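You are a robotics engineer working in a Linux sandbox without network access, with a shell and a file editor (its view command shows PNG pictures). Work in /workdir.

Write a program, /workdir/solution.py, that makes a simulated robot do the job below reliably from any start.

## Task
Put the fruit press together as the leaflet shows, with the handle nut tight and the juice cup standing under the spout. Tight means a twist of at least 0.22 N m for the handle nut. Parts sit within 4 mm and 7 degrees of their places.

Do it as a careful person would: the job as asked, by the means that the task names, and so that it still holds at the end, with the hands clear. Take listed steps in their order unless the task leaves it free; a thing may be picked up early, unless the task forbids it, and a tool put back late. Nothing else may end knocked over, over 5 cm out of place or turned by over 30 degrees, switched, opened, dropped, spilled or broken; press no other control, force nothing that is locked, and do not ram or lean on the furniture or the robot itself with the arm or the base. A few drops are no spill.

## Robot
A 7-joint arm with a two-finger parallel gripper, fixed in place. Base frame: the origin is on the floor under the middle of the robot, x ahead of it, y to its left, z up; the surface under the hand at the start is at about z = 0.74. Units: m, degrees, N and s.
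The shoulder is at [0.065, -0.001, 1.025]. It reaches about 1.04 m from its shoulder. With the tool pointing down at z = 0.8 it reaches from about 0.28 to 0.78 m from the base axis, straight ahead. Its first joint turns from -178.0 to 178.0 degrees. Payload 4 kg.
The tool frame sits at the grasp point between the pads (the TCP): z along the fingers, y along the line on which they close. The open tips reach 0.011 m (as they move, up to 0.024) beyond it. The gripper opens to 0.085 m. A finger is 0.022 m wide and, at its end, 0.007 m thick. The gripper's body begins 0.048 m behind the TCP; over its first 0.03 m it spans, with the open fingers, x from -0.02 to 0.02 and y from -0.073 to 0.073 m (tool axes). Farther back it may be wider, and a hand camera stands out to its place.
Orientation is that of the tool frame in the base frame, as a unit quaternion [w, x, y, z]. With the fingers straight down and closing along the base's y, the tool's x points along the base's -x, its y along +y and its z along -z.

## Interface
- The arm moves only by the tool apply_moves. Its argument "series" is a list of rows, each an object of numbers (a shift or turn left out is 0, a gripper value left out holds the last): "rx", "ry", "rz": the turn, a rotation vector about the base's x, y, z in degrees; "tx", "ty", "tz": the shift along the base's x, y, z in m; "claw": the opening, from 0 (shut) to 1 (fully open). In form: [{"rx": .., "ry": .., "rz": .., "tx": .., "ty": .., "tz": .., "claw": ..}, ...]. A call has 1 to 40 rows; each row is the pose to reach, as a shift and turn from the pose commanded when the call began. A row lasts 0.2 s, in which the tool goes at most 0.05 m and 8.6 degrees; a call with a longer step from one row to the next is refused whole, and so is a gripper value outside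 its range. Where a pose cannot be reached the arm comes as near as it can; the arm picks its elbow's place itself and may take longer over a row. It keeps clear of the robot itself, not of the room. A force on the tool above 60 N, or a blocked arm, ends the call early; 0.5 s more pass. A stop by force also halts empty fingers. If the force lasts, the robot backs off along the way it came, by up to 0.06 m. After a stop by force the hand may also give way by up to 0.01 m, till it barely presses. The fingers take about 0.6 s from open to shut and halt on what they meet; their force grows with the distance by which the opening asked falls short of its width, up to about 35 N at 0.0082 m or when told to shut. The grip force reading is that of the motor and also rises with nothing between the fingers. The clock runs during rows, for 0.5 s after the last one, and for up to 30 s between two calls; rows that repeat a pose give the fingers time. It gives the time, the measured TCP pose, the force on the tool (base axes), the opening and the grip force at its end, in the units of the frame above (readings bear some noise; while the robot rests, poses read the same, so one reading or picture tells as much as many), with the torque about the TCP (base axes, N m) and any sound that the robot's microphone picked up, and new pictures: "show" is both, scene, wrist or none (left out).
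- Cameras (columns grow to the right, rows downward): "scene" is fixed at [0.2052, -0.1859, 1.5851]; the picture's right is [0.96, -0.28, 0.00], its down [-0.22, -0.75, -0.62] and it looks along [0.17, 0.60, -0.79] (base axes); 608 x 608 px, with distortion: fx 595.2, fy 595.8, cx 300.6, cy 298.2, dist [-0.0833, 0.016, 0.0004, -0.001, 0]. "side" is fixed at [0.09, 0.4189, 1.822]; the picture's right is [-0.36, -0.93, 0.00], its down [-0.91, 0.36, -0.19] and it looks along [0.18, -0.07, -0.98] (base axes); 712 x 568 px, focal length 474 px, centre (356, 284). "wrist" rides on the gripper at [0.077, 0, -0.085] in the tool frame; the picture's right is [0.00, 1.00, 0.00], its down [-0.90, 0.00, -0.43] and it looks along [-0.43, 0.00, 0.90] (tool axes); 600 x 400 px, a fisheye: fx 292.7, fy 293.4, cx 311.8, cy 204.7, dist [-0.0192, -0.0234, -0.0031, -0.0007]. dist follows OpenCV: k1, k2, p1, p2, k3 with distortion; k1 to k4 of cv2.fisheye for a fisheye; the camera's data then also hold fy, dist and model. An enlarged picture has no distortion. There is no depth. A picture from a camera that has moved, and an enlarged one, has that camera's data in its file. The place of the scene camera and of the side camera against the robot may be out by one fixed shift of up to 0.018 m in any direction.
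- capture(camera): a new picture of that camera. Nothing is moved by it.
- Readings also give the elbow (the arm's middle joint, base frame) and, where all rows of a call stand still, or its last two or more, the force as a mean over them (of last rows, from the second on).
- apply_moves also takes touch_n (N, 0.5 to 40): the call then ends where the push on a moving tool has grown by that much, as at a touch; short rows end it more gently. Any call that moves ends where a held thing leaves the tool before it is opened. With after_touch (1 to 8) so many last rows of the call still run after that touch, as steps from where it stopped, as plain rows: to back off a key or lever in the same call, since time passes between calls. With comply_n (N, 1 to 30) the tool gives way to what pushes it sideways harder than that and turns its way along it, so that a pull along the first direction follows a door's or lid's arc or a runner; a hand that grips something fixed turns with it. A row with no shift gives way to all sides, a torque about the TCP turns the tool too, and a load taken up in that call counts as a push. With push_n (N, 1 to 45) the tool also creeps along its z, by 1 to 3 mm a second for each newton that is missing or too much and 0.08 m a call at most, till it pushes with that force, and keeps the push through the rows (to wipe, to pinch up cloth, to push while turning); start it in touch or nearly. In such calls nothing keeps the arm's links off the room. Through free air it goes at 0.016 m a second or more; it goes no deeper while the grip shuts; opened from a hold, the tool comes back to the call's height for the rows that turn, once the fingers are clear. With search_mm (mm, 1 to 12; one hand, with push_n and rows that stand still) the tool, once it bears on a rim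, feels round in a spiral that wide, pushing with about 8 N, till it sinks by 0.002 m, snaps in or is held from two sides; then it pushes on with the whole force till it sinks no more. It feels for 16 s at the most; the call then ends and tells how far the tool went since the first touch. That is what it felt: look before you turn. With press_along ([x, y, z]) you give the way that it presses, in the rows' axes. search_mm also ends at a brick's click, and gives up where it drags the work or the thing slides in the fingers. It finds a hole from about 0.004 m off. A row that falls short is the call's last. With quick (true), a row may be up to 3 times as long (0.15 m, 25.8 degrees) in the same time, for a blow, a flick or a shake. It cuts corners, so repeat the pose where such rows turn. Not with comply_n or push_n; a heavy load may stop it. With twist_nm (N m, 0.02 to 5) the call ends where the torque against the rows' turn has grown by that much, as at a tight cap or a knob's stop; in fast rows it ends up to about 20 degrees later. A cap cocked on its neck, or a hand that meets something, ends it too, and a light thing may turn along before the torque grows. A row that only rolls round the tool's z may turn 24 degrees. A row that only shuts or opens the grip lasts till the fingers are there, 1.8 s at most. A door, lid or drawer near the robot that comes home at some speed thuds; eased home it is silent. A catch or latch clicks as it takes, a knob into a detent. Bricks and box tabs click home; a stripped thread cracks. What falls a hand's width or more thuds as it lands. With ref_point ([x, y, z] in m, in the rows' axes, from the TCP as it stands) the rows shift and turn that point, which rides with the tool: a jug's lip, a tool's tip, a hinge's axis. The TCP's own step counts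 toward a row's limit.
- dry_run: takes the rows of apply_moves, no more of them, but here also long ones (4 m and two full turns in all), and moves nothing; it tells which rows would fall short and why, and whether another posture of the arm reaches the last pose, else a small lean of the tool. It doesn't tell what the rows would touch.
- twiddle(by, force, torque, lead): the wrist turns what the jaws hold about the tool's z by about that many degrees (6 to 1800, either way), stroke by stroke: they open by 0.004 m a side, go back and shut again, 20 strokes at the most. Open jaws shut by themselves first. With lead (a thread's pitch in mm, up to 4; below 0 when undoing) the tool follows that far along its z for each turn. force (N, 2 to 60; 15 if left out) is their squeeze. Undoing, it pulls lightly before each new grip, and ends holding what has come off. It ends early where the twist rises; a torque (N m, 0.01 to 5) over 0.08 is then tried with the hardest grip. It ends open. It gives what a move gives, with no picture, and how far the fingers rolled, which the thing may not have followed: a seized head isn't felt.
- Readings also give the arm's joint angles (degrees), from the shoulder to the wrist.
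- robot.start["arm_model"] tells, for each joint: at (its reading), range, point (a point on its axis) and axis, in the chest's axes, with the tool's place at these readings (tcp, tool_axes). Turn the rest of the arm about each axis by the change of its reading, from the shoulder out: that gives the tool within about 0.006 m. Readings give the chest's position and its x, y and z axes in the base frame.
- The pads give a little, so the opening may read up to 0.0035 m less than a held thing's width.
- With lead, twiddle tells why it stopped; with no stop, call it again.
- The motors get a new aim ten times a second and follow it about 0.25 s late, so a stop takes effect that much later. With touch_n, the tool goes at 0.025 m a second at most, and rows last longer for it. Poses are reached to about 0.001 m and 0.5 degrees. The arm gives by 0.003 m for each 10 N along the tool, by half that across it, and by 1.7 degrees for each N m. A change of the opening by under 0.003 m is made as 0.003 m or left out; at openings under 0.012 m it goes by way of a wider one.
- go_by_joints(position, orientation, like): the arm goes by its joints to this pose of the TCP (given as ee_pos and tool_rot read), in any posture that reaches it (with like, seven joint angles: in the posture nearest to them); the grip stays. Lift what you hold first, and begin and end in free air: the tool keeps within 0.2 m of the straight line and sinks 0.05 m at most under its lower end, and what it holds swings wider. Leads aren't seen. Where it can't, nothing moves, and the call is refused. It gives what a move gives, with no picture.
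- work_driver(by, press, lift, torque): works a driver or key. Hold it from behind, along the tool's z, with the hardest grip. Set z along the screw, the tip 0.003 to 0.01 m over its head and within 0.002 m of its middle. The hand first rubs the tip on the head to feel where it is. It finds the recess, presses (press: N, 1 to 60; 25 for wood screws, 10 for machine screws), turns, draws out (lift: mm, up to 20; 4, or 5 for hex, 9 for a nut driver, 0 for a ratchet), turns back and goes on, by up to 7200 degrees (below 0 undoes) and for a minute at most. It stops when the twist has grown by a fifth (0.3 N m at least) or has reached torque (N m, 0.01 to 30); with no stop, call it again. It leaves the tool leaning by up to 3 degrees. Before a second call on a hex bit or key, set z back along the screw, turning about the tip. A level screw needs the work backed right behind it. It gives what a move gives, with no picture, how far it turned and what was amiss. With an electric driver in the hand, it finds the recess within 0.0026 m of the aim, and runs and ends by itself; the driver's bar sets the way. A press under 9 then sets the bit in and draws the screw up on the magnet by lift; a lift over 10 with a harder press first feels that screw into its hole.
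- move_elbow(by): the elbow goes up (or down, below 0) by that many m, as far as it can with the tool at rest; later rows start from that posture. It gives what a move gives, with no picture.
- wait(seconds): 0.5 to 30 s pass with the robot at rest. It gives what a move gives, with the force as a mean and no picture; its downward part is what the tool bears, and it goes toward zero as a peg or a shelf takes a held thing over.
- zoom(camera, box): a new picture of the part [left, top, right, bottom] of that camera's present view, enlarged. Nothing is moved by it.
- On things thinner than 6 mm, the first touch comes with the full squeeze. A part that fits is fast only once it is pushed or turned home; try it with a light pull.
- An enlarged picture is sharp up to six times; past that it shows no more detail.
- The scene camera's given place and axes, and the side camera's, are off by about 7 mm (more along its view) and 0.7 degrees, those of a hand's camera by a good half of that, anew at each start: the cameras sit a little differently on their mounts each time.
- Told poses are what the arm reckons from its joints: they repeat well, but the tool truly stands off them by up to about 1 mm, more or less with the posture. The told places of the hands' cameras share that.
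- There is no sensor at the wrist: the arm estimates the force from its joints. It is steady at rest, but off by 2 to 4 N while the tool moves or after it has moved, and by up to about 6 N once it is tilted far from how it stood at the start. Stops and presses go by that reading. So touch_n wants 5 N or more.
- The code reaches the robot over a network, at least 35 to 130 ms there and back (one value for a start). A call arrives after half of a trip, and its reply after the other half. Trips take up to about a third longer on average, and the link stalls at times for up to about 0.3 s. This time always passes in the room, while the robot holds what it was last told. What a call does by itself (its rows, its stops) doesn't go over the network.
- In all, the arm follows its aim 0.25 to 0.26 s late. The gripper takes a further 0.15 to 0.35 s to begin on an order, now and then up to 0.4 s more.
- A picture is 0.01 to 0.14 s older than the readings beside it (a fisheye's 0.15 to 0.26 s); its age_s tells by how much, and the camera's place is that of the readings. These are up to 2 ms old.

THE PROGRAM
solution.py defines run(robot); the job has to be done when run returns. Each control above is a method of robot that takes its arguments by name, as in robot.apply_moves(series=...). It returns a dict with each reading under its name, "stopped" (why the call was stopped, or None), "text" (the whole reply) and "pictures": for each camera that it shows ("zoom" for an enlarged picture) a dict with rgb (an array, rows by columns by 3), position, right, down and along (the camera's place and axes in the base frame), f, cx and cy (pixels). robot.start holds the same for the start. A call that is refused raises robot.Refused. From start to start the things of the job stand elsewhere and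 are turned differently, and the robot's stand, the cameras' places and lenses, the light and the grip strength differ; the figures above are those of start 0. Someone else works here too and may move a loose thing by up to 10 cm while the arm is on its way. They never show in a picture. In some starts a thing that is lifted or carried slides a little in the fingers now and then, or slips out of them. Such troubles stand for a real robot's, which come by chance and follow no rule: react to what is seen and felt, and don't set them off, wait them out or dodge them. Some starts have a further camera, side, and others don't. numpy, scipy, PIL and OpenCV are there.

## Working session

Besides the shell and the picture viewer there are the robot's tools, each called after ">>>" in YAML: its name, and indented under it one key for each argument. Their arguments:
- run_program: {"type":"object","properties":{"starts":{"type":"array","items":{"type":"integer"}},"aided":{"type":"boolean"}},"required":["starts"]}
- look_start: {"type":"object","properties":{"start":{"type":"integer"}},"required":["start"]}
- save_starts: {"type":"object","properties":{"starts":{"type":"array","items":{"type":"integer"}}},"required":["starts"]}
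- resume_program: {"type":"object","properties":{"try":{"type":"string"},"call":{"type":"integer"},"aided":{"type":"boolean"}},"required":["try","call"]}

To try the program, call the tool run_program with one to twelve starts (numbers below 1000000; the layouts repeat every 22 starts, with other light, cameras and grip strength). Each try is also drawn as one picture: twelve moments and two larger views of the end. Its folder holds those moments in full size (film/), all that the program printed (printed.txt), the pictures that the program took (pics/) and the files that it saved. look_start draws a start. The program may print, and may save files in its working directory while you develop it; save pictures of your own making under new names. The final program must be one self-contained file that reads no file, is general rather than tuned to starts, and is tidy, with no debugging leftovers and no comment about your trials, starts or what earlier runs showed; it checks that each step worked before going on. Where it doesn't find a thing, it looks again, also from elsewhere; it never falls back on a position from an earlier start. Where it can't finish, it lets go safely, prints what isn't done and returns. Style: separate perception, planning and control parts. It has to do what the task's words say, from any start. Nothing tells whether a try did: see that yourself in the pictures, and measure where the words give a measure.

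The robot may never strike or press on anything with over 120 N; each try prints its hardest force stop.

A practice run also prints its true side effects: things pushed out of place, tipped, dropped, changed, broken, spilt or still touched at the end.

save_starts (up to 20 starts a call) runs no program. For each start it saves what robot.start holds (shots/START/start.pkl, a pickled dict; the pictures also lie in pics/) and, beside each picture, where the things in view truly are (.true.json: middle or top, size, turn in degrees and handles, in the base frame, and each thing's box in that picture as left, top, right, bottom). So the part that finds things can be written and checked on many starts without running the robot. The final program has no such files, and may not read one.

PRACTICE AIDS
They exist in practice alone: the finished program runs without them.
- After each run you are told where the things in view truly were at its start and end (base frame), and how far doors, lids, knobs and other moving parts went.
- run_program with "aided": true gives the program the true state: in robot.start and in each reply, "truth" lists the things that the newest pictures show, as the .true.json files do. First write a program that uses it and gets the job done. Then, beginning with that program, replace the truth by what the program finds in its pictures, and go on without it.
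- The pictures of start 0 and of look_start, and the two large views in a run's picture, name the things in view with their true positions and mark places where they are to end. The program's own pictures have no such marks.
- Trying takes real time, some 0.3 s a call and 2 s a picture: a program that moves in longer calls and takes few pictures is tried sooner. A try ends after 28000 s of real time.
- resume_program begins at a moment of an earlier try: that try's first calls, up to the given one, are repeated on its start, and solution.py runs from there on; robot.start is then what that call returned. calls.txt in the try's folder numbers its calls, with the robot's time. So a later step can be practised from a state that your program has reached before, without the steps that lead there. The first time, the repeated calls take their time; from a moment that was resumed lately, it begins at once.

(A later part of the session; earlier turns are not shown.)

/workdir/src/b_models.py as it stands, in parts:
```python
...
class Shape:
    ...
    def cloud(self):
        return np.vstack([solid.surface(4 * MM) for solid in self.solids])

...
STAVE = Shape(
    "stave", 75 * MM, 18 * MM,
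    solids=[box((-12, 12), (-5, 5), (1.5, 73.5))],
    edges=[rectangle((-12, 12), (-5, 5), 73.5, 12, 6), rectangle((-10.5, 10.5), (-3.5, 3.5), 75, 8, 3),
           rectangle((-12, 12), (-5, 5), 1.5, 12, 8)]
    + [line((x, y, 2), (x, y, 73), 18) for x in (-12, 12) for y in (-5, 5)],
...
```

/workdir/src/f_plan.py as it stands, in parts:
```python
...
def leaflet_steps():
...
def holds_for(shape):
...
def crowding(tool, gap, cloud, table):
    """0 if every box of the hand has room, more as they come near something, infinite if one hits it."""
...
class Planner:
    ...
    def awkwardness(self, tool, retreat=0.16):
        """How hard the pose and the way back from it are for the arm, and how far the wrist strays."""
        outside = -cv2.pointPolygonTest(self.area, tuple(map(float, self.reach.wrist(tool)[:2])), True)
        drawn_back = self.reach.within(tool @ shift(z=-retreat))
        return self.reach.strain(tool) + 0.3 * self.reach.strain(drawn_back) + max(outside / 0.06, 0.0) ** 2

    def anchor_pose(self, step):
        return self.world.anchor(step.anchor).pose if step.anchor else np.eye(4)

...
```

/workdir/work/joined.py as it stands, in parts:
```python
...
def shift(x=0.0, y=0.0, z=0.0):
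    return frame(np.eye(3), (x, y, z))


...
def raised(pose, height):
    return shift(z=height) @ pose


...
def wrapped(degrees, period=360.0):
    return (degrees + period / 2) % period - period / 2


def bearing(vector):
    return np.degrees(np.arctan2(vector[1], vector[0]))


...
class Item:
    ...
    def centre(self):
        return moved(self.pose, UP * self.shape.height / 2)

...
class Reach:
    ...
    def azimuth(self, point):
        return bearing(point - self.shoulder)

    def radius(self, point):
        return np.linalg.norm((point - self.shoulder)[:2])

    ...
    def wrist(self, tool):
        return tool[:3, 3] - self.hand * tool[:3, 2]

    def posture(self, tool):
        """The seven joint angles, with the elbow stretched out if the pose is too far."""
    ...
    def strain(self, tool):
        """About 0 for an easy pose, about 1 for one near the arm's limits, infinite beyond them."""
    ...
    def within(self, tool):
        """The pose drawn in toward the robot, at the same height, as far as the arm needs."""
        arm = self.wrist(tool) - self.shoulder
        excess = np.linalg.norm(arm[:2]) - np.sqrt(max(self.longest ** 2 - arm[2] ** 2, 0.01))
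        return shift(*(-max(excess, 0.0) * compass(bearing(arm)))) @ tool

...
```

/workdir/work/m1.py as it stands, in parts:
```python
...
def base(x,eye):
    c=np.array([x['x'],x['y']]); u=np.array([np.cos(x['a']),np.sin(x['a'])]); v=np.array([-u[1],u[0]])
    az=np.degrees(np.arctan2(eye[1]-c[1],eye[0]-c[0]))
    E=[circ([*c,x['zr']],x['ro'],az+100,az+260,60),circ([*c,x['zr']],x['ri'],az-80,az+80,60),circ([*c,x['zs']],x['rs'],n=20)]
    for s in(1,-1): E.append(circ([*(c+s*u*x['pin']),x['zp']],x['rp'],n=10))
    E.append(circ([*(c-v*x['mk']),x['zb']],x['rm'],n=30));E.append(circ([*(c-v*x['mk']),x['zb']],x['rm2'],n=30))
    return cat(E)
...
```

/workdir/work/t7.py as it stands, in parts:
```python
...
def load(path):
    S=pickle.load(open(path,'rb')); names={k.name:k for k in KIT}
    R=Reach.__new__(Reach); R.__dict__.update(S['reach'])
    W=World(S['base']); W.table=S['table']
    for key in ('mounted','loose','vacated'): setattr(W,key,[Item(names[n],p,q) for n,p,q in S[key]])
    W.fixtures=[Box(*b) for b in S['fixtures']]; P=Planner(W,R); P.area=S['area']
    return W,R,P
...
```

```bash
cd /workdir/runs; for s in 24 25; do echo "=== $s"; tail -12 019_start$s/log.txt | cut -c1-220; done; echo == 27;  grep -v "^ \|Trace" 019_start27/log.txt | tail -22 | cut -c1-220; echo == 36; tail -42 019_start36/log.txt | cut -c1-220
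```

```text
=== 24
[494|c234]   v071 refit_press ring [462.6 461.6 813.0] y134.6 t0.1 s0.80/0.80 n160 d[0.4, -0.3, 1.1] r[0.0, -0.1, 0.0]
[498|c236]   v072 refit_held stave [509.3 485.4 838.6] y-63.2 t0.1 s0.94/0.94 n50 d[0.2, 0.0, -0.3] r[-0.0, -0.0, 0.0]
[498|c237]   v073 refit_press ring [462.0 462.2 812.5] y134.5 t0.1 s0.80/0.80 n98 d[-0.7, 0.7, 0.6] r[-0.1, 0.0, -0.1]
[498|c237]     seen e[0.4, 0.7, 23.2] r[0.1, 0.1, 0.3]
[498|c237]   place L27 k(27, 54, 0.0, 180) d0 c1.9 q [31, 51, -8, 56, -22, 70, 88]
[500|c238]     pre  e[-0.1, -1.1, 22.4] r[-0.3, -0.3, -0.3]
[503|c239]     post e[-0.4, 0.3, 0.6] r[0.1, 0.0, 0.2] False
[503|c239]   lowered True h 0.6 F[1.0, -1.6, 4.6]
[509|c243]   v074 inspect stave [509.4 484.9 816.8] y-63.6 t0.3 s0.91/0.91 n107 d[0.6, -0.5, 1.4] r[-0.1, -0.2, -0.1]
[509|c243] STEP 10 stave
[509|c243]   X pick the hand can't get at the stave
[512|c244] END 10
=== 25
[472|c225]   v073 refit_press ring [435.7 497.4 814.1] y134.9 t0.1 s0.80/0.80 n147 d[0.3, -0.0, 1.6] r[0.1, -0.0, -0.0]
[476|c227]   v074 refit_held stave [482.5 521.7 839.8] y-63.0 t0.3 s0.92/0.92 n60 d[0.0, -0.0, -0.0] r[0.0, 0.0, -0.0]
[476|c228]   v075 refit_press ring [435.1 497.4 813.5] y134.8 t0.2 s0.80/0.80 n92 d[-0.7, -0.1, 1.0] r[0.2, -0.0, -0.1]
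[476|c228]     seen e[-0.3, 1.3, 23.3] r[0.2, -0.0, 0.2]
[476|c228]   place L27 k(27, 54, 0.0, 180) d0 c0.6 q [28, 54, -28, 56, -4, 66, 75]
[478|c229]     pre  e[-0.3, -1.1, 21.4] r[-0.3, 0.1, 0.2]
[481|c230]     post e[0.0, 0.0, 0.3] r[0.1, -0.1, -0.3] False
[481|c230]   lowered True h 0.3 F[-0.8, -1.1, 1.2]
[487|c234]   v076 inspect stave [481.9 520.3 817.2] y-63.1 t0.5 s0.91/0.91 n105 d[0.6, 0.2, 0.7] r[-0.6, 0.1, 0.1]
[487|c234] STEP 10 stave
[487|c234]   X pick the hand can't get at the stave
[489|c235] END 10
== 27
[284|c133]   place L-25 k(-25, 54, 0.0, 0) d0 c1.6 q [77, 55, 16, 46, 11, 81, 81]
[286|c134]     pre  e[0.6, -1.0, 20.7] r[0.1, 0.0, 0.0]
[289|c135]     post e[-0.5, 0.1, 1.1] r[0.0, 0.1, 0.0] False
[289|c135]   lowered True h 1.1 F[-0.2, 0.6, 4.8]
[295|c139]   v042 inspect stave [381.1 564.0 816.7] y150.7 t0.3 s0.92/0.92 n94 d[-0.5, -0.4, 1.1] r[0.0, -0.1, -1.6]
[295|c139] STEP 6 stave
[304|c142]   v043 refit stave [481.3 204.6 749.9] y134.9 t0.1 s0.91/0.91 n134 d[-0.7, -0.9, -0.4] r[1.2, -1.4, 2.1]
[307|c144]   v044 refit stave [481.8 203.6 749.3] y135.4 t0.5 s0.92/0.92 n133 d[0.4, -0.3, -0.6] r[-0.5, -0.1, 0.6]
[307|c144]   plan L20 k(20, 60, 0.0, 180) d0 c1.8 tw 0.0 q [73, 41, 52, 104, -16, 44, -65]
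[312|c146]   gripped gap 9.9 force 28.7 F[0.6, 0.8, -1.3]
[319|c149]   v045 refit_held stave [274.3 559.9 958.3] y-171.5 t1.2 s0.76/0.76 n79 d[0.7, 0.9, 0.8] r[0.9, 0.1, -0.1]
[319|c150]   v046 refit_press ring [357.8 517.3 812.6] y-45.9 t0.0 s0.82/0.82 n245 d[0.7, -1.4, 0.5] r[-0.0, 0.0, -0.2]
[323|c152]   v047 refit_held stave [350.4 568.8 838.0] y-171.5 t0.3 s0.79/0.79 n79 d[0.1, 0.0, -0.1] r[-0.0, 0.0, -0.1]
[323|c153]   v048 refit_press ring [357.9 517.4 813.0] y-45.9 t0.1 s0.84/0.84 n93 d[0.1, 0.1, 0.9] r[0.1, 0.0, 0.0]
[323|c153]     seen e[0.2, -0.0, 22.0] r[-0.2, 0.0, 0.4]
[323|c153]   place L20 k(20, 60, 0.0, 180) d0 c1.8 q [91, 47, 39, 69, -12, 60, -51]
[324|c154]     pre  e[-1.3, 1.3, 21.6] r[0.5, -0.1, -0.2]
[328|c155]     post e[-0.6, 0.2, -0.4] r[-0.0, 0.2, -0.2] False
[328|c155]   lowered True h -0.4 F[0.1, 0.2, 3.6]
[333|c159]   v049 inspect stave [347.6 571.8 816.4] y-172.0 t1.7 s0.95/0.95 n93 d[-1.8, 1.3, 0.3] r[1.3, 0.9, -0.1]
TypeError: can't multiply sequence by non-int of type 'numpy.bool'

== 36
[369|c189] STEP 8 stave
[373|c191]   v061 refit stave [525.6 249.7 750.1] y135.2 t0.1 s0.86/0.86 n115 d[-1.5, -1.0, 1.4] r[0.1, 0.2, -3.4]
[376|c193]   v062 refit stave [526.0 249.7 749.1] y135.3 t0.1 s0.86/0.86 n114 d[0.3, 0.0, -1.0] r[-0.1, -0.0, 0.1]
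[376|c193]   plan L20 k(20, 60, 0.0, 180) d0 c1.5 tw 0.0 q [63, 42, 36, 92, -5, 48, -77]
[381|c195]   gripped gap 10.0 force 28.4 F[-0.2, -1.0, 0.9]
[390|c198]   v063 refit_held stave [403.9 487.9 959.1] y-98.5 t0.6 s0.84/0.84 n69 d[-0.5, 0.6, 0.2] r[0.8, -0.0, -0.2]
[390|c199]   v064 refit_press ring [363.5 567.7 812.8] y135.0 t0.1 s0.72/0.72 n193 d[-0.3, -0.4, 0.8] r[-0.0, -0.1, -0.3]
[393|c201]   v065 refit_held stave [415.4 559.8 837.9] y-98.9 t0.4 s0.85/0.85 n69 d[0.0, -0.0, -0.0] r[-0.0, 0.0, -0.0]
[393|c202]   v066 refit_press ring [363.5 568.0 812.8] y135.1 t0.1 s0.74/0.74 n132 d[-0.2, 0.3, 0.8] r[0.0, -0.1, 0.0]
[393|c202]     seen e[0.1, 0.6, 21.9] r[0.2, 0.2, 0.1]
[393|c202]   place L20 k(20, 60, 0.0, 180) d0 c1.5 q [52, 40, -2, 74, -10, 48, 33]
[395|c203]     pre  e[1.6, -0.4, 21.5] r[-0.5, -0.3, 0.1]
[398|c204]     post e[-0.8, -0.3, -0.9] r[0.1, 0.3, 0.1] False
[398|c204]   lowered True h -0.9 F[-0.5, -2.4, 0.4]
[404|c208]   v067 inspect stave [413.6 559.9 816.3] y-98.9 t0.6 s0.91/0.91 n92 d[-0.4, 0.2, 0.4] r[-0.2, 0.6, 0.0]
[404|c208] STEP 9 stave
[410|c210]   v068 refit stave [479.9 203.4 749.9] y135.1 t0.1 s0.92/0.92 n135 d[-1.4, -0.3, 3.6] r[1.2, -0.2, 0.2]
[412|c212]   v069 refit stave [480.0 203.7 748.9] y135.2 t0.0 s0.88/0.88 n110 d[0.2, 0.3, -1.0] r[-0.0, -0.0, 0.1]
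[412|c212]   plan L20 k(20, 60, 0.0, 180) d0 c1.9 tw 0.0 q [68, 37, 41, 105, -5, 42, -75]
[417|c214]   gripped gap 10.0 force 28.8 F[-0.2, -0.8, 0.4]
[428|c218]   v070 refit_held stave [441.9 528.1 959.7] y-62.4 t1.0 s0.81/0.81 n68 d[-0.4, 0.5, -0.2] r[1.4, 0.0, -0.2]
[428|c219]   v071 refit_press ring [363.3 567.6 813.0] y135.2 t0.0 s0.71/0.71 n151 d[-0.4, -0.4, 1.0] r[0.0, -0.0, 0.1]
[431|c221]   v072 refit_held stave [410.0 591.2 837.9] y-62.7 t0.1 s0.86/0.86 n68 d[0.0, 0.0, -0.1] r[-0.0, 0.0, -0.0]
[431|c222]   v073 refit_press ring [363.3 568.1 813.0] y135.0 t0.1 s0.69/0.69 n111 d[-0.0, 0.4, 0.9] r[-0.0, -0.1, -0.2]
[431|c222]     seen e[0.6, 0.1, 21.9] r[0.1, 0.0, 0.3]
[431|c222]   place L20 k(20, 60, 0.0, 180) d0 c1.9 q [50, 51, -4, 53, -16, 68, 70]
[433|c223]     pre  e[0.9, 0.0, 21.7] r[-0.1, 0.1, -0.1]
[437|c224]     post e[-0.3, -0.0, -0.0] r[-0.0, 0.0, -0.2] False
[437|c224]   lowered True h -0.0 F[-0.1, -1.4, 2.8]
[442|c228]   v074 inspect stave [408.8 590.9 816.3] y-63.3 t0.9 s0.90/0.90 n92 d[-0.5, 0.3, 0.3] r[-0.8, 0.3, -0.3]
[442|c228] STEP 10 stave
[446|c230]   v075 refit stave [565.5 210.2 749.2] y135.4 t0.8 s0.89/0.89 n136 d[-1.7, -1.0, 1.9] r[-0.5, -0.7, 0.9]
[449|c232]   v076 refit stave [564.8 211.1 749.0] y135.2 t0.2 s0.71/0.71 n114 d[-0.4, 0.7, -0.2] r[-0.1, -0.1, -0.2]
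[449|c232]   plan L0 k(0, 48, 0.0, 0) d0 c0.7 PARK tw 0.0 q [23, 42, 0, 80, 0, 58, 113]
[454|c234]   gripped gap 10.0 force 29.0 F[-0.2, -1.6, 0.4]
[454|c234]   > set_aside
[463|c237]   v077 refit_held stave [54.0 563.6 966.7] y90.3 t0.3 s0.86/0.86 n68 d[-0.2, 0.7, -0.2] r[0.2, -0.1, -0.4]
[466|c238]     pre  e[-0.1, -0.6, 79.5] r[0.2, -0.3, -0.1]
[466|c239]   ! apply_moves {'touch_n': 8.0} contact_force: [0.4, -1.6, 1.2] | finger_gap: 0.01 | joint angles: [93.4, 49.1, 5.5, 73.7, -4.7, 57.0, 2.5] | stopped in row 26: the force on the tool changed by as much as was
[472|c239]     post e[1.2, 0.0, 1.3] r[0.0, -0.3, -0.1] True
[473|c240]   X pick the hand can't get at the stave
[477|c241] END 10
```

```bash
cd /workdir/runs; grep -A200 "STEP 7" 019_start29/log.txt | grep -v "^ \|Trace" | cut -c1-200 | head -110
```

```text
(no output)
```

```bash
cd /workdir/work; cat > t8.py <<'E'
from t7 import *
for s in (24,25,36):
    W,R,P=load(f'../runs/019_start{s}/state10.pkl'); step=leaflet_steps()[10]
    seat=P.anchor_pose(step)@step.seats[0]; cloud=W.cloud(seat[:3,3])
    print(s,'r',round(R.radius(seat[:3,3]),3),'slot dir',round(wrapped(bearing(seat[:3,3]-W.base.centre)-R.azimuth(W.base.centre))), [(i.centre.round(3)) for i in W.loose if i.shape is STAVE])
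    for h in holds_for(STAVE):
        if h.kind[1]!=54: continue
        t=seat@h.pose; db=R.within(t@shift(z=-.16))
        print('  ',h.kind,'spare %.0f'%((R.longest-np.linalg.norm(R.wrist(t)-R.shoulder))*1000),'strain %.1f up %.1f back %.1f'%(R.strain(t),R.strain(raised(t,.028)),R.strain(db)),'j',R.posture(t)[4:].round(),R.posture(db)[5].round(),'awk %.1f crowd %.1f %.1f'%(P.awkwardness(t),crowding(t,h.width,cloud,W.table),crowding(t,h.width+.008,cloud,W.table)))
E
python3 t8.py; grep -n "STEP" ../runs/019_start29/log.txt | tail -3
```

```text
24 r 0.663 slot dir 14 [array([-0.041,  0.924,  0.783])]
   (0, 54, 0.0, 0) spare 34 strain 0.4 up 0.5 back 2.7 j [  0.  81. 102.] 105.0 awk 1.2 crowd inf inf
   (0, 54, 0.0, 180) spare 34 strain 0.3 up 0.4 back 2.6 j [  0.  81. -78.] 105.0 awk 1.0 crowd inf inf
   (10, 54, 0.0, 0) spare 21 strain 0.7 up 1.1 back 3.1 j [-10.  87. 108.] 108.0 awk 1.6 crowd inf inf
   (10, 54, 0.0, 180) spare 44 strain 0.2 up 0.3 back 2.4 j [ 10.  77. -84.] 103.0 awk 0.9 crowd inf inf
   (20, 54, 0.0, 0) spare 6 strain 1.6 up 2.3 back 3.5 j [-19.  95. 111.] 111.0 awk 2.6 crowd 0.8 inf
   (20, 54, 0.0, 180) spare 52 strain 0.2 up 0.3 back 2.3 j [ 21.  75. -92.] 102.0 awk 0.9 crowd 0.6 inf
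   (27, 54, 0.0, 0) spare -4 strain inf up inf back inf j [-25. 101. 111.] 113.0 awk inf crowd 0.1 0.3
   (27, 54, 0.0, 180) spare 56 strain 0.3 up 0.3 back 1.8 j [ 28.  75. -98.] 100.0 awk 0.8 crowd 0.1 0.2
   (35, 54, 0.0, 0) spare -16 strain inf up inf back inf j [-34. 113. 107.] 115.0 awk inf crowd 0.4 0.1
   (35, 54, 0.0, 180) spare 60 strain 0.3 up 0.4 back 1.5 j [  36.   76. -104.] 100.0 awk 0.8 crowd 0.1 0.0
   (45, 54, 0.0, 0) spare -31 strain inf up inf back inf j [-43. 116. 107.] 118.0 awk inf crowd inf 0.7
   (45, 54, 0.0, 180) spare 62 strain 0.5 up 0.5 back 1.6 j [  46.   79. -111.] 101.0 awk 0.9 crowd 0.4 0.1
   (-15, 54, 0.0, 0) spare 48 strain 0.3 up 0.3 back 2.4 j [15. 76. 92.] 103.0 awk 1.0 crowd inf inf
   (-15, 54, 0.0, 180) spare 14 strain 0.8 up 1.4 back 3.1 j [-14.  91. -70.] 109.0 awk 1.7 crowd inf inf
   (-25, 54, 0.0, 0) spare 55 strain 0.2 up 0.3 back 1.9 j [26. 75. 84.] 101.0 awk 0.8 crowd 0.3 0.4
   (-25, 54, 0.0, 180) spare -1 strain 2.1 up inf back inf j [-23.  99. -69.] 112.0 awk inf crowd 0.3 0.5
   (-33, 54, 0.0, 0) spare 59 strain 0.2 up 0.2 back 1.5 j [34. 76. 77.] 100.0 awk 0.6 crowd 0.2 0.0
   (-33, 54, 0.0, 180) spare -13 strain inf up inf back inf j [-31. 110. -71.] 114.0 awk inf crowd 0.3 0.1
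25 r 0.674 slot dir 10 [array([-0.06 ,  0.929,  0.782])]
   (0, 54, 0.0, 0) spare 24 strain 0.5 up 0.7 back 2.7 j [-0. 83. 99.] 105.0 awk 1.3 crowd inf inf
   (0, 54, 0.0, 180) spare 24 strain 0.3 up 0.6 back 2.6 j [ -0.  83. -81.] 105.0 awk 1.1 crowd inf inf
   (10, 54, 0.0, 0) spare 14 strain 0.9 up 1.4 back 2.9 j [-10.  88. 104.] 107.0 awk 1.8 crowd inf inf
   (10, 54, 0.0, 180) spare 32 strain 0.3 up 0.4 back 2.5 j [ 10.  80. -87.] 104.0 awk 1.0 crowd inf inf
   (20, 54, 0.0, 0) spare 3 strain 1.7 up inf back 3.3 j [-19.  95. 108.] 109.0 awk 2.7 crowd 0.9 inf
   (20, 54, 0.0, 180) spare 37 strain 0.3 up 0.4 back 2.5 j [ 20.  80. -94.] 104.0 awk 1.1 crowd 0.7 inf
   (27, 54, 0.0, 0) spare -5 strain inf up inf back inf j [-26. 101. 108.] 111.0 awk inf crowd 0.2 0.3
   (27, 54, 0.0, 180) spare 39 strain 0.4 up 0.4 back 2.5 j [ 27.  80. -99.] 104.0 awk 1.1 crowd 0.2 0.4
   (35, 54, 0.0, 0) spare -16 strain inf up inf back inf j [-34. 111. 104.] 113.0 awk inf crowd 0.4 0.1
   (35, 54, 0.0, 180) spare 40 strain 0.4 up 0.5 back 2.6 j [  35.   81. -104.] 105.0 awk 1.2 crowd 0.1 0.0
   (45, 54, 0.0, 0) spare -28 strain inf up inf back inf j [-44. 113. 105.] 116.0 awk inf crowd inf 0.7
   (45, 54, 0.0, 180) spare 40 strain 0.5 up 0.6 back 2.8 j [  44.   84. -110.] 106.0 awk 1.4 crowd 0.4 0.1
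   (-15, 54, 0.0, 0) spare 34 strain 0.3 up 0.4 back 2.5 j [15. 80. 89.] 104.0 awk 1.0 crowd inf inf
   (-15, 54, 0.0, 180) spare 9 strain 1.0 up 1.7 back 2.9 j [-15.  91. -74.] 108.0 awk 1.9 crowd inf inf
   (-25, 54, 0.0, 0) spare 38 strain 0.3 up 0.3 back 2.5 j [25. 80. 82.] 104.0 awk 1.0 crowd 0.4 0.5
   (-25, 54, 0.0, 180) spare -3 strain inf up inf back 3.3 j [-24.  99. -72.] 111.0 awk inf crowd 0.3 0.5
   (-33, 54, 0.0, 0) spare 40 strain 0.3 up 0.3 back 2.5 j [33. 81. 77.] 104.0 awk 1.0 crowd 0.2 0.1
   (-33, 54, 0.0, 180) spare -13 strain inf up inf back inf j [-32. 108. -74.] 113.0 awk inf crowd 0.3 0.1
36 r 0.696 slot dir 1 [array([0.566, 0.212, 0.785]), array([0.521, 0.162, 0.782])]
   (0, 54, 0.0, 0) spare 2 strain 1.4 up inf back 2.6 j [ 0. 90. 91.] 105.0 awk 2.2 crowd inf inf
   (0, 54, 0.0, 180) spare 2 strain 1.4 up inf back 2.6 j [  0.  90. -89.] 105.0 awk 2.2 crowd inf inf
   (10, 54, 0.0, 0) spare -0 strain 1.7 up inf back 2.7 j [-10.  92.  95.] 106.0 awk 2.5 crowd inf inf
   (10, 54, 0.0, 180) spare 2 strain 1.5 up inf back 2.7 j [ 10.  91. -94.] 105.0 awk 2.3 crowd inf inf
   (20, 54, 0.0, 0) spare -4 strain inf up inf back 2.9 j [-20.  95.  99.] 107.0 awk inf crowd 0.8 inf
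   (20, 54, 0.0, 180) spare -0 strain 1.8 up inf back 2.8 j [ 20.  93. -98.] 106.0 awk 2.6 crowd 0.6 inf
   (27, 54, 0.0, 0) spare -8 strain inf up inf back 3.0 j [-27.  99. 100.] 108.0 awk inf crowd 0.2 0.3
   (27, 54, 0.0, 180) spare -3 strain inf up inf back 2.9 j [  27.   95. -100.] 107.0 awk inf crowd 0.1 0.3
   (35, 54, 0.0, 0) spare -13 strain inf up inf back 3.3 j [-35. 104.  99.] 109.0 awk inf crowd 0.4 0.1
   (35, 54, 0.0, 180) spare -7 strain inf up inf back 3.1 j [  34.   99. -101.] 108.0 awk inf crowd 0.1 0.0
   (45, 54, 0.0, 0) spare -20 strain inf up inf back inf j [-45. 108.  99.] 111.0 awk inf crowd inf 0.7
   (45, 54, 0.0, 180) spare -13 strain inf up inf back 3.4 j [  44.  105. -100.] 110.0 awk inf crowd 0.4 0.1
   (-15, 54, 0.0, 0) spare 1 strain 1.5 up inf back 2.7 j [15. 92. 84.] 106.0 awk 2.3 crowd inf inf
   (-15, 54, 0.0, 180) spare -2 strain inf up inf back 2.7 j [-15.  94. -83.] 106.0 awk inf crowd inf inf
   (-25, 54, 0.0, 0) spare -2 strain inf up inf back 2.8 j [25. 95. 81.] 107.0 awk inf crowd 0.3 0.4
   (-25, 54, 0.0, 180) spare -7 strain inf up inf back 2.9 j [-25.  98. -80.] 108.0 awk inf crowd 0.3 0.5
   (-33, 54, 0.0, 0) spare -6 strain inf up inf back 2.9 j [32. 98. 79.] 108.0 awk inf crowd 0.2 0.0
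   (-33, 54, 0.0, 180) spare -12 strain inf up inf back 3.0 j [-33. 102. -80.] 109.0 awk inf crowd 0.3 0.1
64:[223|c100] STEP 4 stave
119:[332|c160] STEP 5 stave
134:[369|c180] STEP 6 stave
```

```bash
cd /workdir/runs; for s in 23 29 34 35 39; do echo "=== $s"; grep -E "STEP .* stave|place L|post e|lowered|set_aside" 019_start$s/log.txt | sed -E 's/^\[[0-9]+\|c([0-9]+)\] +/\1 /' | awk '/STEP/{printf "\n%s %s: ",$2,$3} /place/{pl=$3 $4 $5 $6 $7} /post/{po=$0; sub(/.*post /,"",po); sub(/ (True|False)$/,"",po)} /lowered/{ if($3=="False") printf "\n    c%s %s %s %s %s %s",$1,pl,po,$6,$7,$8; else printf " ok(%s)",substr(po,1,16)} /set_aside/{printf " ASIDE"}' | head -34 | cut -c1-190; done
```

```text
=== 23
 ok(e[-0.4, 0.2, 0.4) ok(e[0.2, -0.2, 0.1)
STEP 2:  ok(e[0.4, -0.5, 0.2)
STEP 3: 
    c96 L20k(20,60,0.0,0) e[0.7, -0.3, 11.2] r[0.1, -0.2, -0.3] F[0.0, -1.4, 1.6] ok(e[0.2, -0.2, -0.)
STEP 4:  ok(e[-0.4, 0.2, -0.)
STEP 5:  ok(e[0.1, 0.6, -0.0)
STEP 6: 
    c164 L20k(20,60,0.0,180) e[-0.4, -1.8, 12.6] r[-0.3, 0.2, -0.2] F[1.3, -1.5, 0.1] ok(e[-0.1, 1.1, -0.)
STEP 7: 
    c192 L20k(20,60,0.0,180) e[-0.9, 0.3, 11.3] r[-0.2, 0.1, 0.3] F[-0.3, -1.9, -0.6]
    c201 L20k(20,60,0.0,180) e[-0.9, 0.5, 11.0] r[0.0, 0.3, -0.1] F[1.6, -2.4, -1.7] ok(e[-0.6, 0.7, 0.1)
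STEP 8: 
    c229 L20k(20,60,0.0,180) e[0.1, 0.1, 10.7] r[-0.2, -0.3, -0.4] F[1.1, -1.8, 2.0]
    c238 L20k(20,60,0.0,180) e[-0.8, 0.5, 10.9] r[0.0, 0.3, -0.3] F[0.1, -1.9, -0.8] ok(e[-0.8, 1.7, -0.)
STEP 9:  ok(e[0.5, -0.6, -0.)
STEP 10:  ok(e[0.3, -0.3, -0.)
STEP 11: 
    c306 L20k(20,60,0.0,180) e[-0.5, -0.9, 12.1] r[0.1, 0.2, 0.1] F[0.9, -2.0, -0.6]
    c315 L20k(20,60,0.0,180) e[-0.5, 0.1, 10.7] r[0.3, 0.3, 0.2] F[3.0, -1.4, 1.6]
    c324 L20k(20,60,0.0,180) e[-0.4, 0.3, 11.5] r[0.1, 0.0, 0.2] F[0.4, -1.8, 0.1] ASIDE
    c346 L27k(27,54,0.0,180) e[0.8, 0.4, 12.3] r[0.4, -0.3, 0.3] F[-0.7, -1.4, 1.8]
    c355 L27k(27,54,0.0,180) e[-0.7, 0.6, 12.8] r[0.4, 0.2, 0.1] F[0.4, 0.2, -1.7]
    c364 L27k(27,54,0.0,180) e[0.7, -0.0, 13.8] r[-0.1, -0.1, -0.3] F[0.9, -0.7, 2.5] ASIDE ok(e[-0.3, 0.4, 0.4) ok(e[-0.2, -0.3, -1) ok(e[0.1, -0.1, 11.) ok(e[-0.1, -0.2, -0) ok(e[0.2, 0.1,
=== 29
 ok(e[-0.0, 0.5, 0.5) ok(e[0.1, 0.6, 0.7])
STEP 2:  ok(e[-0.1, -0.7, 0.)
STEP 3:  ok(e[-0.5, 0.8, 0.4)
STEP 4: 
    c116 L27k(27,54,0.0,180) e[-0.2, 0.7, 12.5] r[-0.1, 0.0, -0.0] F[-0.4, 2.3, 0.8]
    c125 L27k(27,54,0.0,180) e[-0.9, -0.3, 12.4] r[-0.1, 0.3, 0.1] F[0.7, 0.0, 2.2]
    c134 L27k(27,54,0.0,180) e[-1.0, -1.0, 12.1] r[-0.5, 0.1, 0.1] F[0.8, 0.3, 0.4] ASIDE ok(e[-0.0, -0.4, 0.)
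STEP 5:  ok(e[-0.2, 0.5, 0.2)
STEP 6: 
    c195 L27k(27,54,0.0,180) e[-0.7, -0.9, 10.3] r[0.1, 0.2, 0.3] F[-1.9, 0.7, 1.7]
    c204 L27k(27,54,0.0,180) e[0.0, -1.1, 12.2] r[-0.3, -0.3, -0.1] F[-0.9, 2.9, 1.5]
    c213 L27k(27,54,0.0,180) e[0.3, -0.2, 11.4] r[0.1, 0.3, 0.3] F[-1.0, 1.8, 1.6] ASIDE
    c235 L27k(27,54,0.0,180) e[-0.3, -0.3, 10.6] r[-0.2, 0.2, 0.0] F[-1.4, 2.7, 3.0]
    c244 L27k(27,54,0.0,180) e[1.1, -0.6, 11.5] r[0.1, -0.3, 0.3] F[-1.7, 2.6, 3.0]
    c253 L27k(27,54,0.0,180) e[0.5, -0.3, 11.1] r[0.1, 0.2, 0.0] F[-1.7, 0.9, 3.1] ASIDE
    c275 L27k(27,54,0.0,180) e[0.2, 0.3, 11.8] r[-0.0, -0.1, 0.2] F[-1.6, 2.6, 3.6] ok(e[-0.2, 0.1, 0.4)
=== 34
 ok(e[-0.4, -0.0, 0.) ok(e[-0.3, 0.3, 1.3)
STEP 2:  ok(e[0.8, 0.4, -0.0)
STEP 3:  ok(e[-0.4, 0.5, -0.)
STEP 4:  ok(e[0.4, -0.4, -0.)
STEP 5:  ok(e[0.2, 0.0, -0.1)
STEP 6: 
    c155 L20k(20,60,0.0,180) e[-1.2, -1.5, 12.3] r[-0.3, 0.1, 0.1] F[-0.6, 0.4, -1.3] ok(e[-0.1, -0.5, 0.)
STEP 7: 
    c183 L20k(20,60,0.0,180) e[-2.2, -0.5, 11.6] r[-0.2, 0.5, -0.1] F[-1.0, -2.6, -0.9]
    c192 L20k(20,60,0.0,180) e[-1.9, -0.1, 11.8] r[-0.3, 0.8, -0.1] F[-1.2, -0.5, -2.8]
    c201 L20k(20,60,0.0,180) e[-1.3, 0.1, 12.1] r[0.1, 0.4, -0.2] F[-1.2, 0.5, 0.6] ASIDE ok(e[0.5, -0.3, -0.)
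STEP 8: 
    c242 L20k(20,60,0.0,180) e[-1.1, 0.5, 11.9] r[0.1, 0.3, 0.2] F[-0.4, -0.7, 0.1] ok(e[0.2, -0.0, 0.2)
STEP 9:  ok(e[0.3, 0.4, -0.2)
STEP 10:  ok(e[-0.1, -0.2, -0)
STEP 11:  ok(e[0.0, -0.2, -0.) ok(e[1.0, 0.5, 0.4]) ok(e[0.8, -0.0, 11.) ok(e[-0.3, 0.2, -0.) ok(e[-0.9, -0.2, -0) ok(e[0.6, 0.0, -0.3) ok(e[-0.2, 0.0, -1.) ok(e[-0.8, -0.1, -2)
=== 35
 ok(e[-0.3, 0.4, 0.1) ok(e[-0.0, 0.1, -0.)
STEP 2: 
    c76 L27k(27,54,0.0,0) e[1.1, 0.8, 11.5] r[0.2, -0.1, -0.2] F[0.4, -0.4, 1.8]
    c85 L27k(27,54,0.0,0) e[1.3, -0.1, 10.6] r[-0.1, -0.3, -0.1] F[1.3, 1.1, 2.0]
    c94 L27k(27,54,0.0,0) e[1.0, -0.2, 10.6] r[-0.0, -0.4, -0.2] F[2.1, 0.8, 1.5] ASIDE
    c116 L27k(27,54,0.0,0) e[0.7, 0.1, 10.7] r[-0.2, -0.4, 0.1] F[1.0, 0.3, 1.1] ok(e[-0.0, -0.7, -0)
STEP 3:  ok(e[0.9, -0.8, -0.)
STEP 4:  ok(e[0.5, -0.1, -0.)
STEP 5:  ok(e[-0.1, -0.2, -0)
STEP 6: 
    c211 L20k(20,60,0.0,0) e[0.4, 1.4, 11.1] r[-0.3, -0.0, 0.3] F[-0.1, -0.1, 1.0] ok(e[-0.2, -0.6, -0)
STEP 7: 
    c239 L20k(20,60,0.0,180) e[-1.8, -0.2, 11.0] r[-0.1, 0.5, 0.1] F[0.8, 0.3, 2.0]
    c248 L20k(20,60,0.0,180) e[-1.2, 0.3, 11.2] r[0.1, 0.1, -0.0] F[-0.3, 0.8, 0.8]
    c257 L20k(20,60,0.0,180) e[-1.0, -0.2, 11.5] r[0.0, 0.0, -0.1] F[1.5, -0.6, 1.0] ASIDE
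    c279 L27k(27,54,0.0,180) e[-1.9, -0.9, 11.8] r[-0.1, 0.4, -0.3] F[0.6, 0.9, 1.9] ok(e[-0.7, 0.3, -0.)
STEP 8:  ok(e[0.3, -0.2, -0.)
STEP 9:  ok(e[0.1, 0.4, -0.4)
STEP 10:  ok(e[0.8, 0.4, 0.4])
STEP 11: 
    c367 L20k(20,60,0.0,180) e[-1.0, -0.8, 10.9] r[-0.1, 0.5, 0.1] F[0.3, -0.5, 1.7]
    c376 L20k(20,60,0.0,180) e[-0.6, -0.7, 10.2] r[-0.1, -0.1, 0.2] F[1.1, -0.6, -0.1]
    c385 L20k(20,60,0.0,180) e[-0.3, -2.4, 12.3] r[-0.1, 0.3, 0.2] F[-1.5, -0.1, 2.4] ASIDE
    c407 L27k(27,54,0.0,180) e[-2.2, -0.5, 11.9] r[-0.2, 0.3, 0.0] F[2.5, -0.1, 2.4] ok(e[0.1, -0.2, 0.4) ok(e[0.5, -0.4, 0.4) ok(e[-0.4, -0.4, 11) ok(e[0.1, -0.7, 0.9)
    c492 L-15k(-15,2.5,0.0,0.0) e[-0.8, -0.4, 51.8] r[0.1, 0.3, 0.4] F[-0.2, 1.1, 1.6] ok(e[-0.3, -0.7, -0) ok(e[0.4, -0.3, 0.5) ok(e[0.7, -0.6, -0.) ok(e[-0.2, 1.0, 1.0)
=== 39
 ok(e[0.2, -0.1, 0.3) ok(e[1.0, 1.1, 0.9])
STEP 2:  ok(e[-0.1, 0.5, 0.6)
STEP 3:  ok(e[0.2, -0.2, -0.)
STEP 4:  ok(e[0.4, 0.7, -0.1)
STEP 5:  ok(e[-0.3, -0.2, 0.)
STEP 6:  ok(e[-0.6, -0.2, 0.)
STEP 7: 
    c179 L27k(27,54,0.0,180) e[-1.1, -0.1, 11.0] r[-0.2, 0.6, 0.0] F[3.2, 1.7, -2.8] ok(e[0.5, 0.3, 0.0])
STEP 8: 
    c207 L27k(27,54,0.0,180) e[0.1, 0.3, 10.9] r[0.1, 0.1, 0.2] F[0.8, 1.2, -1.3]
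    c216 L27k(27,54,0.0,180) e[0.2, 0.8, 11.3] r[0.1, -0.3, 0.1] F[1.5, 0.7, -1.4] ok(e[0.4, -0.7, -0.)
STEP 9:  ok(e[-0.3, 0.5, 0.2)
STEP 10:  ok(e[-0.4, -0.3, -0)
STEP 11: 
    c284 L27k(27,54,0.0,180) e[-0.4, 0.3, 10.9] r[0.5, 0.2, -0.1] F[-0.5, 2.0, -2.6] ok(e[-0.1, 1.1, 0.1) ok(e[0.5, 0.8, 0.5]) ok(e[-0.8, -0.5, 12) ok(e[-0.0, 0.1, -0.) ok(e[0.2, -0.0, -0.) 
```

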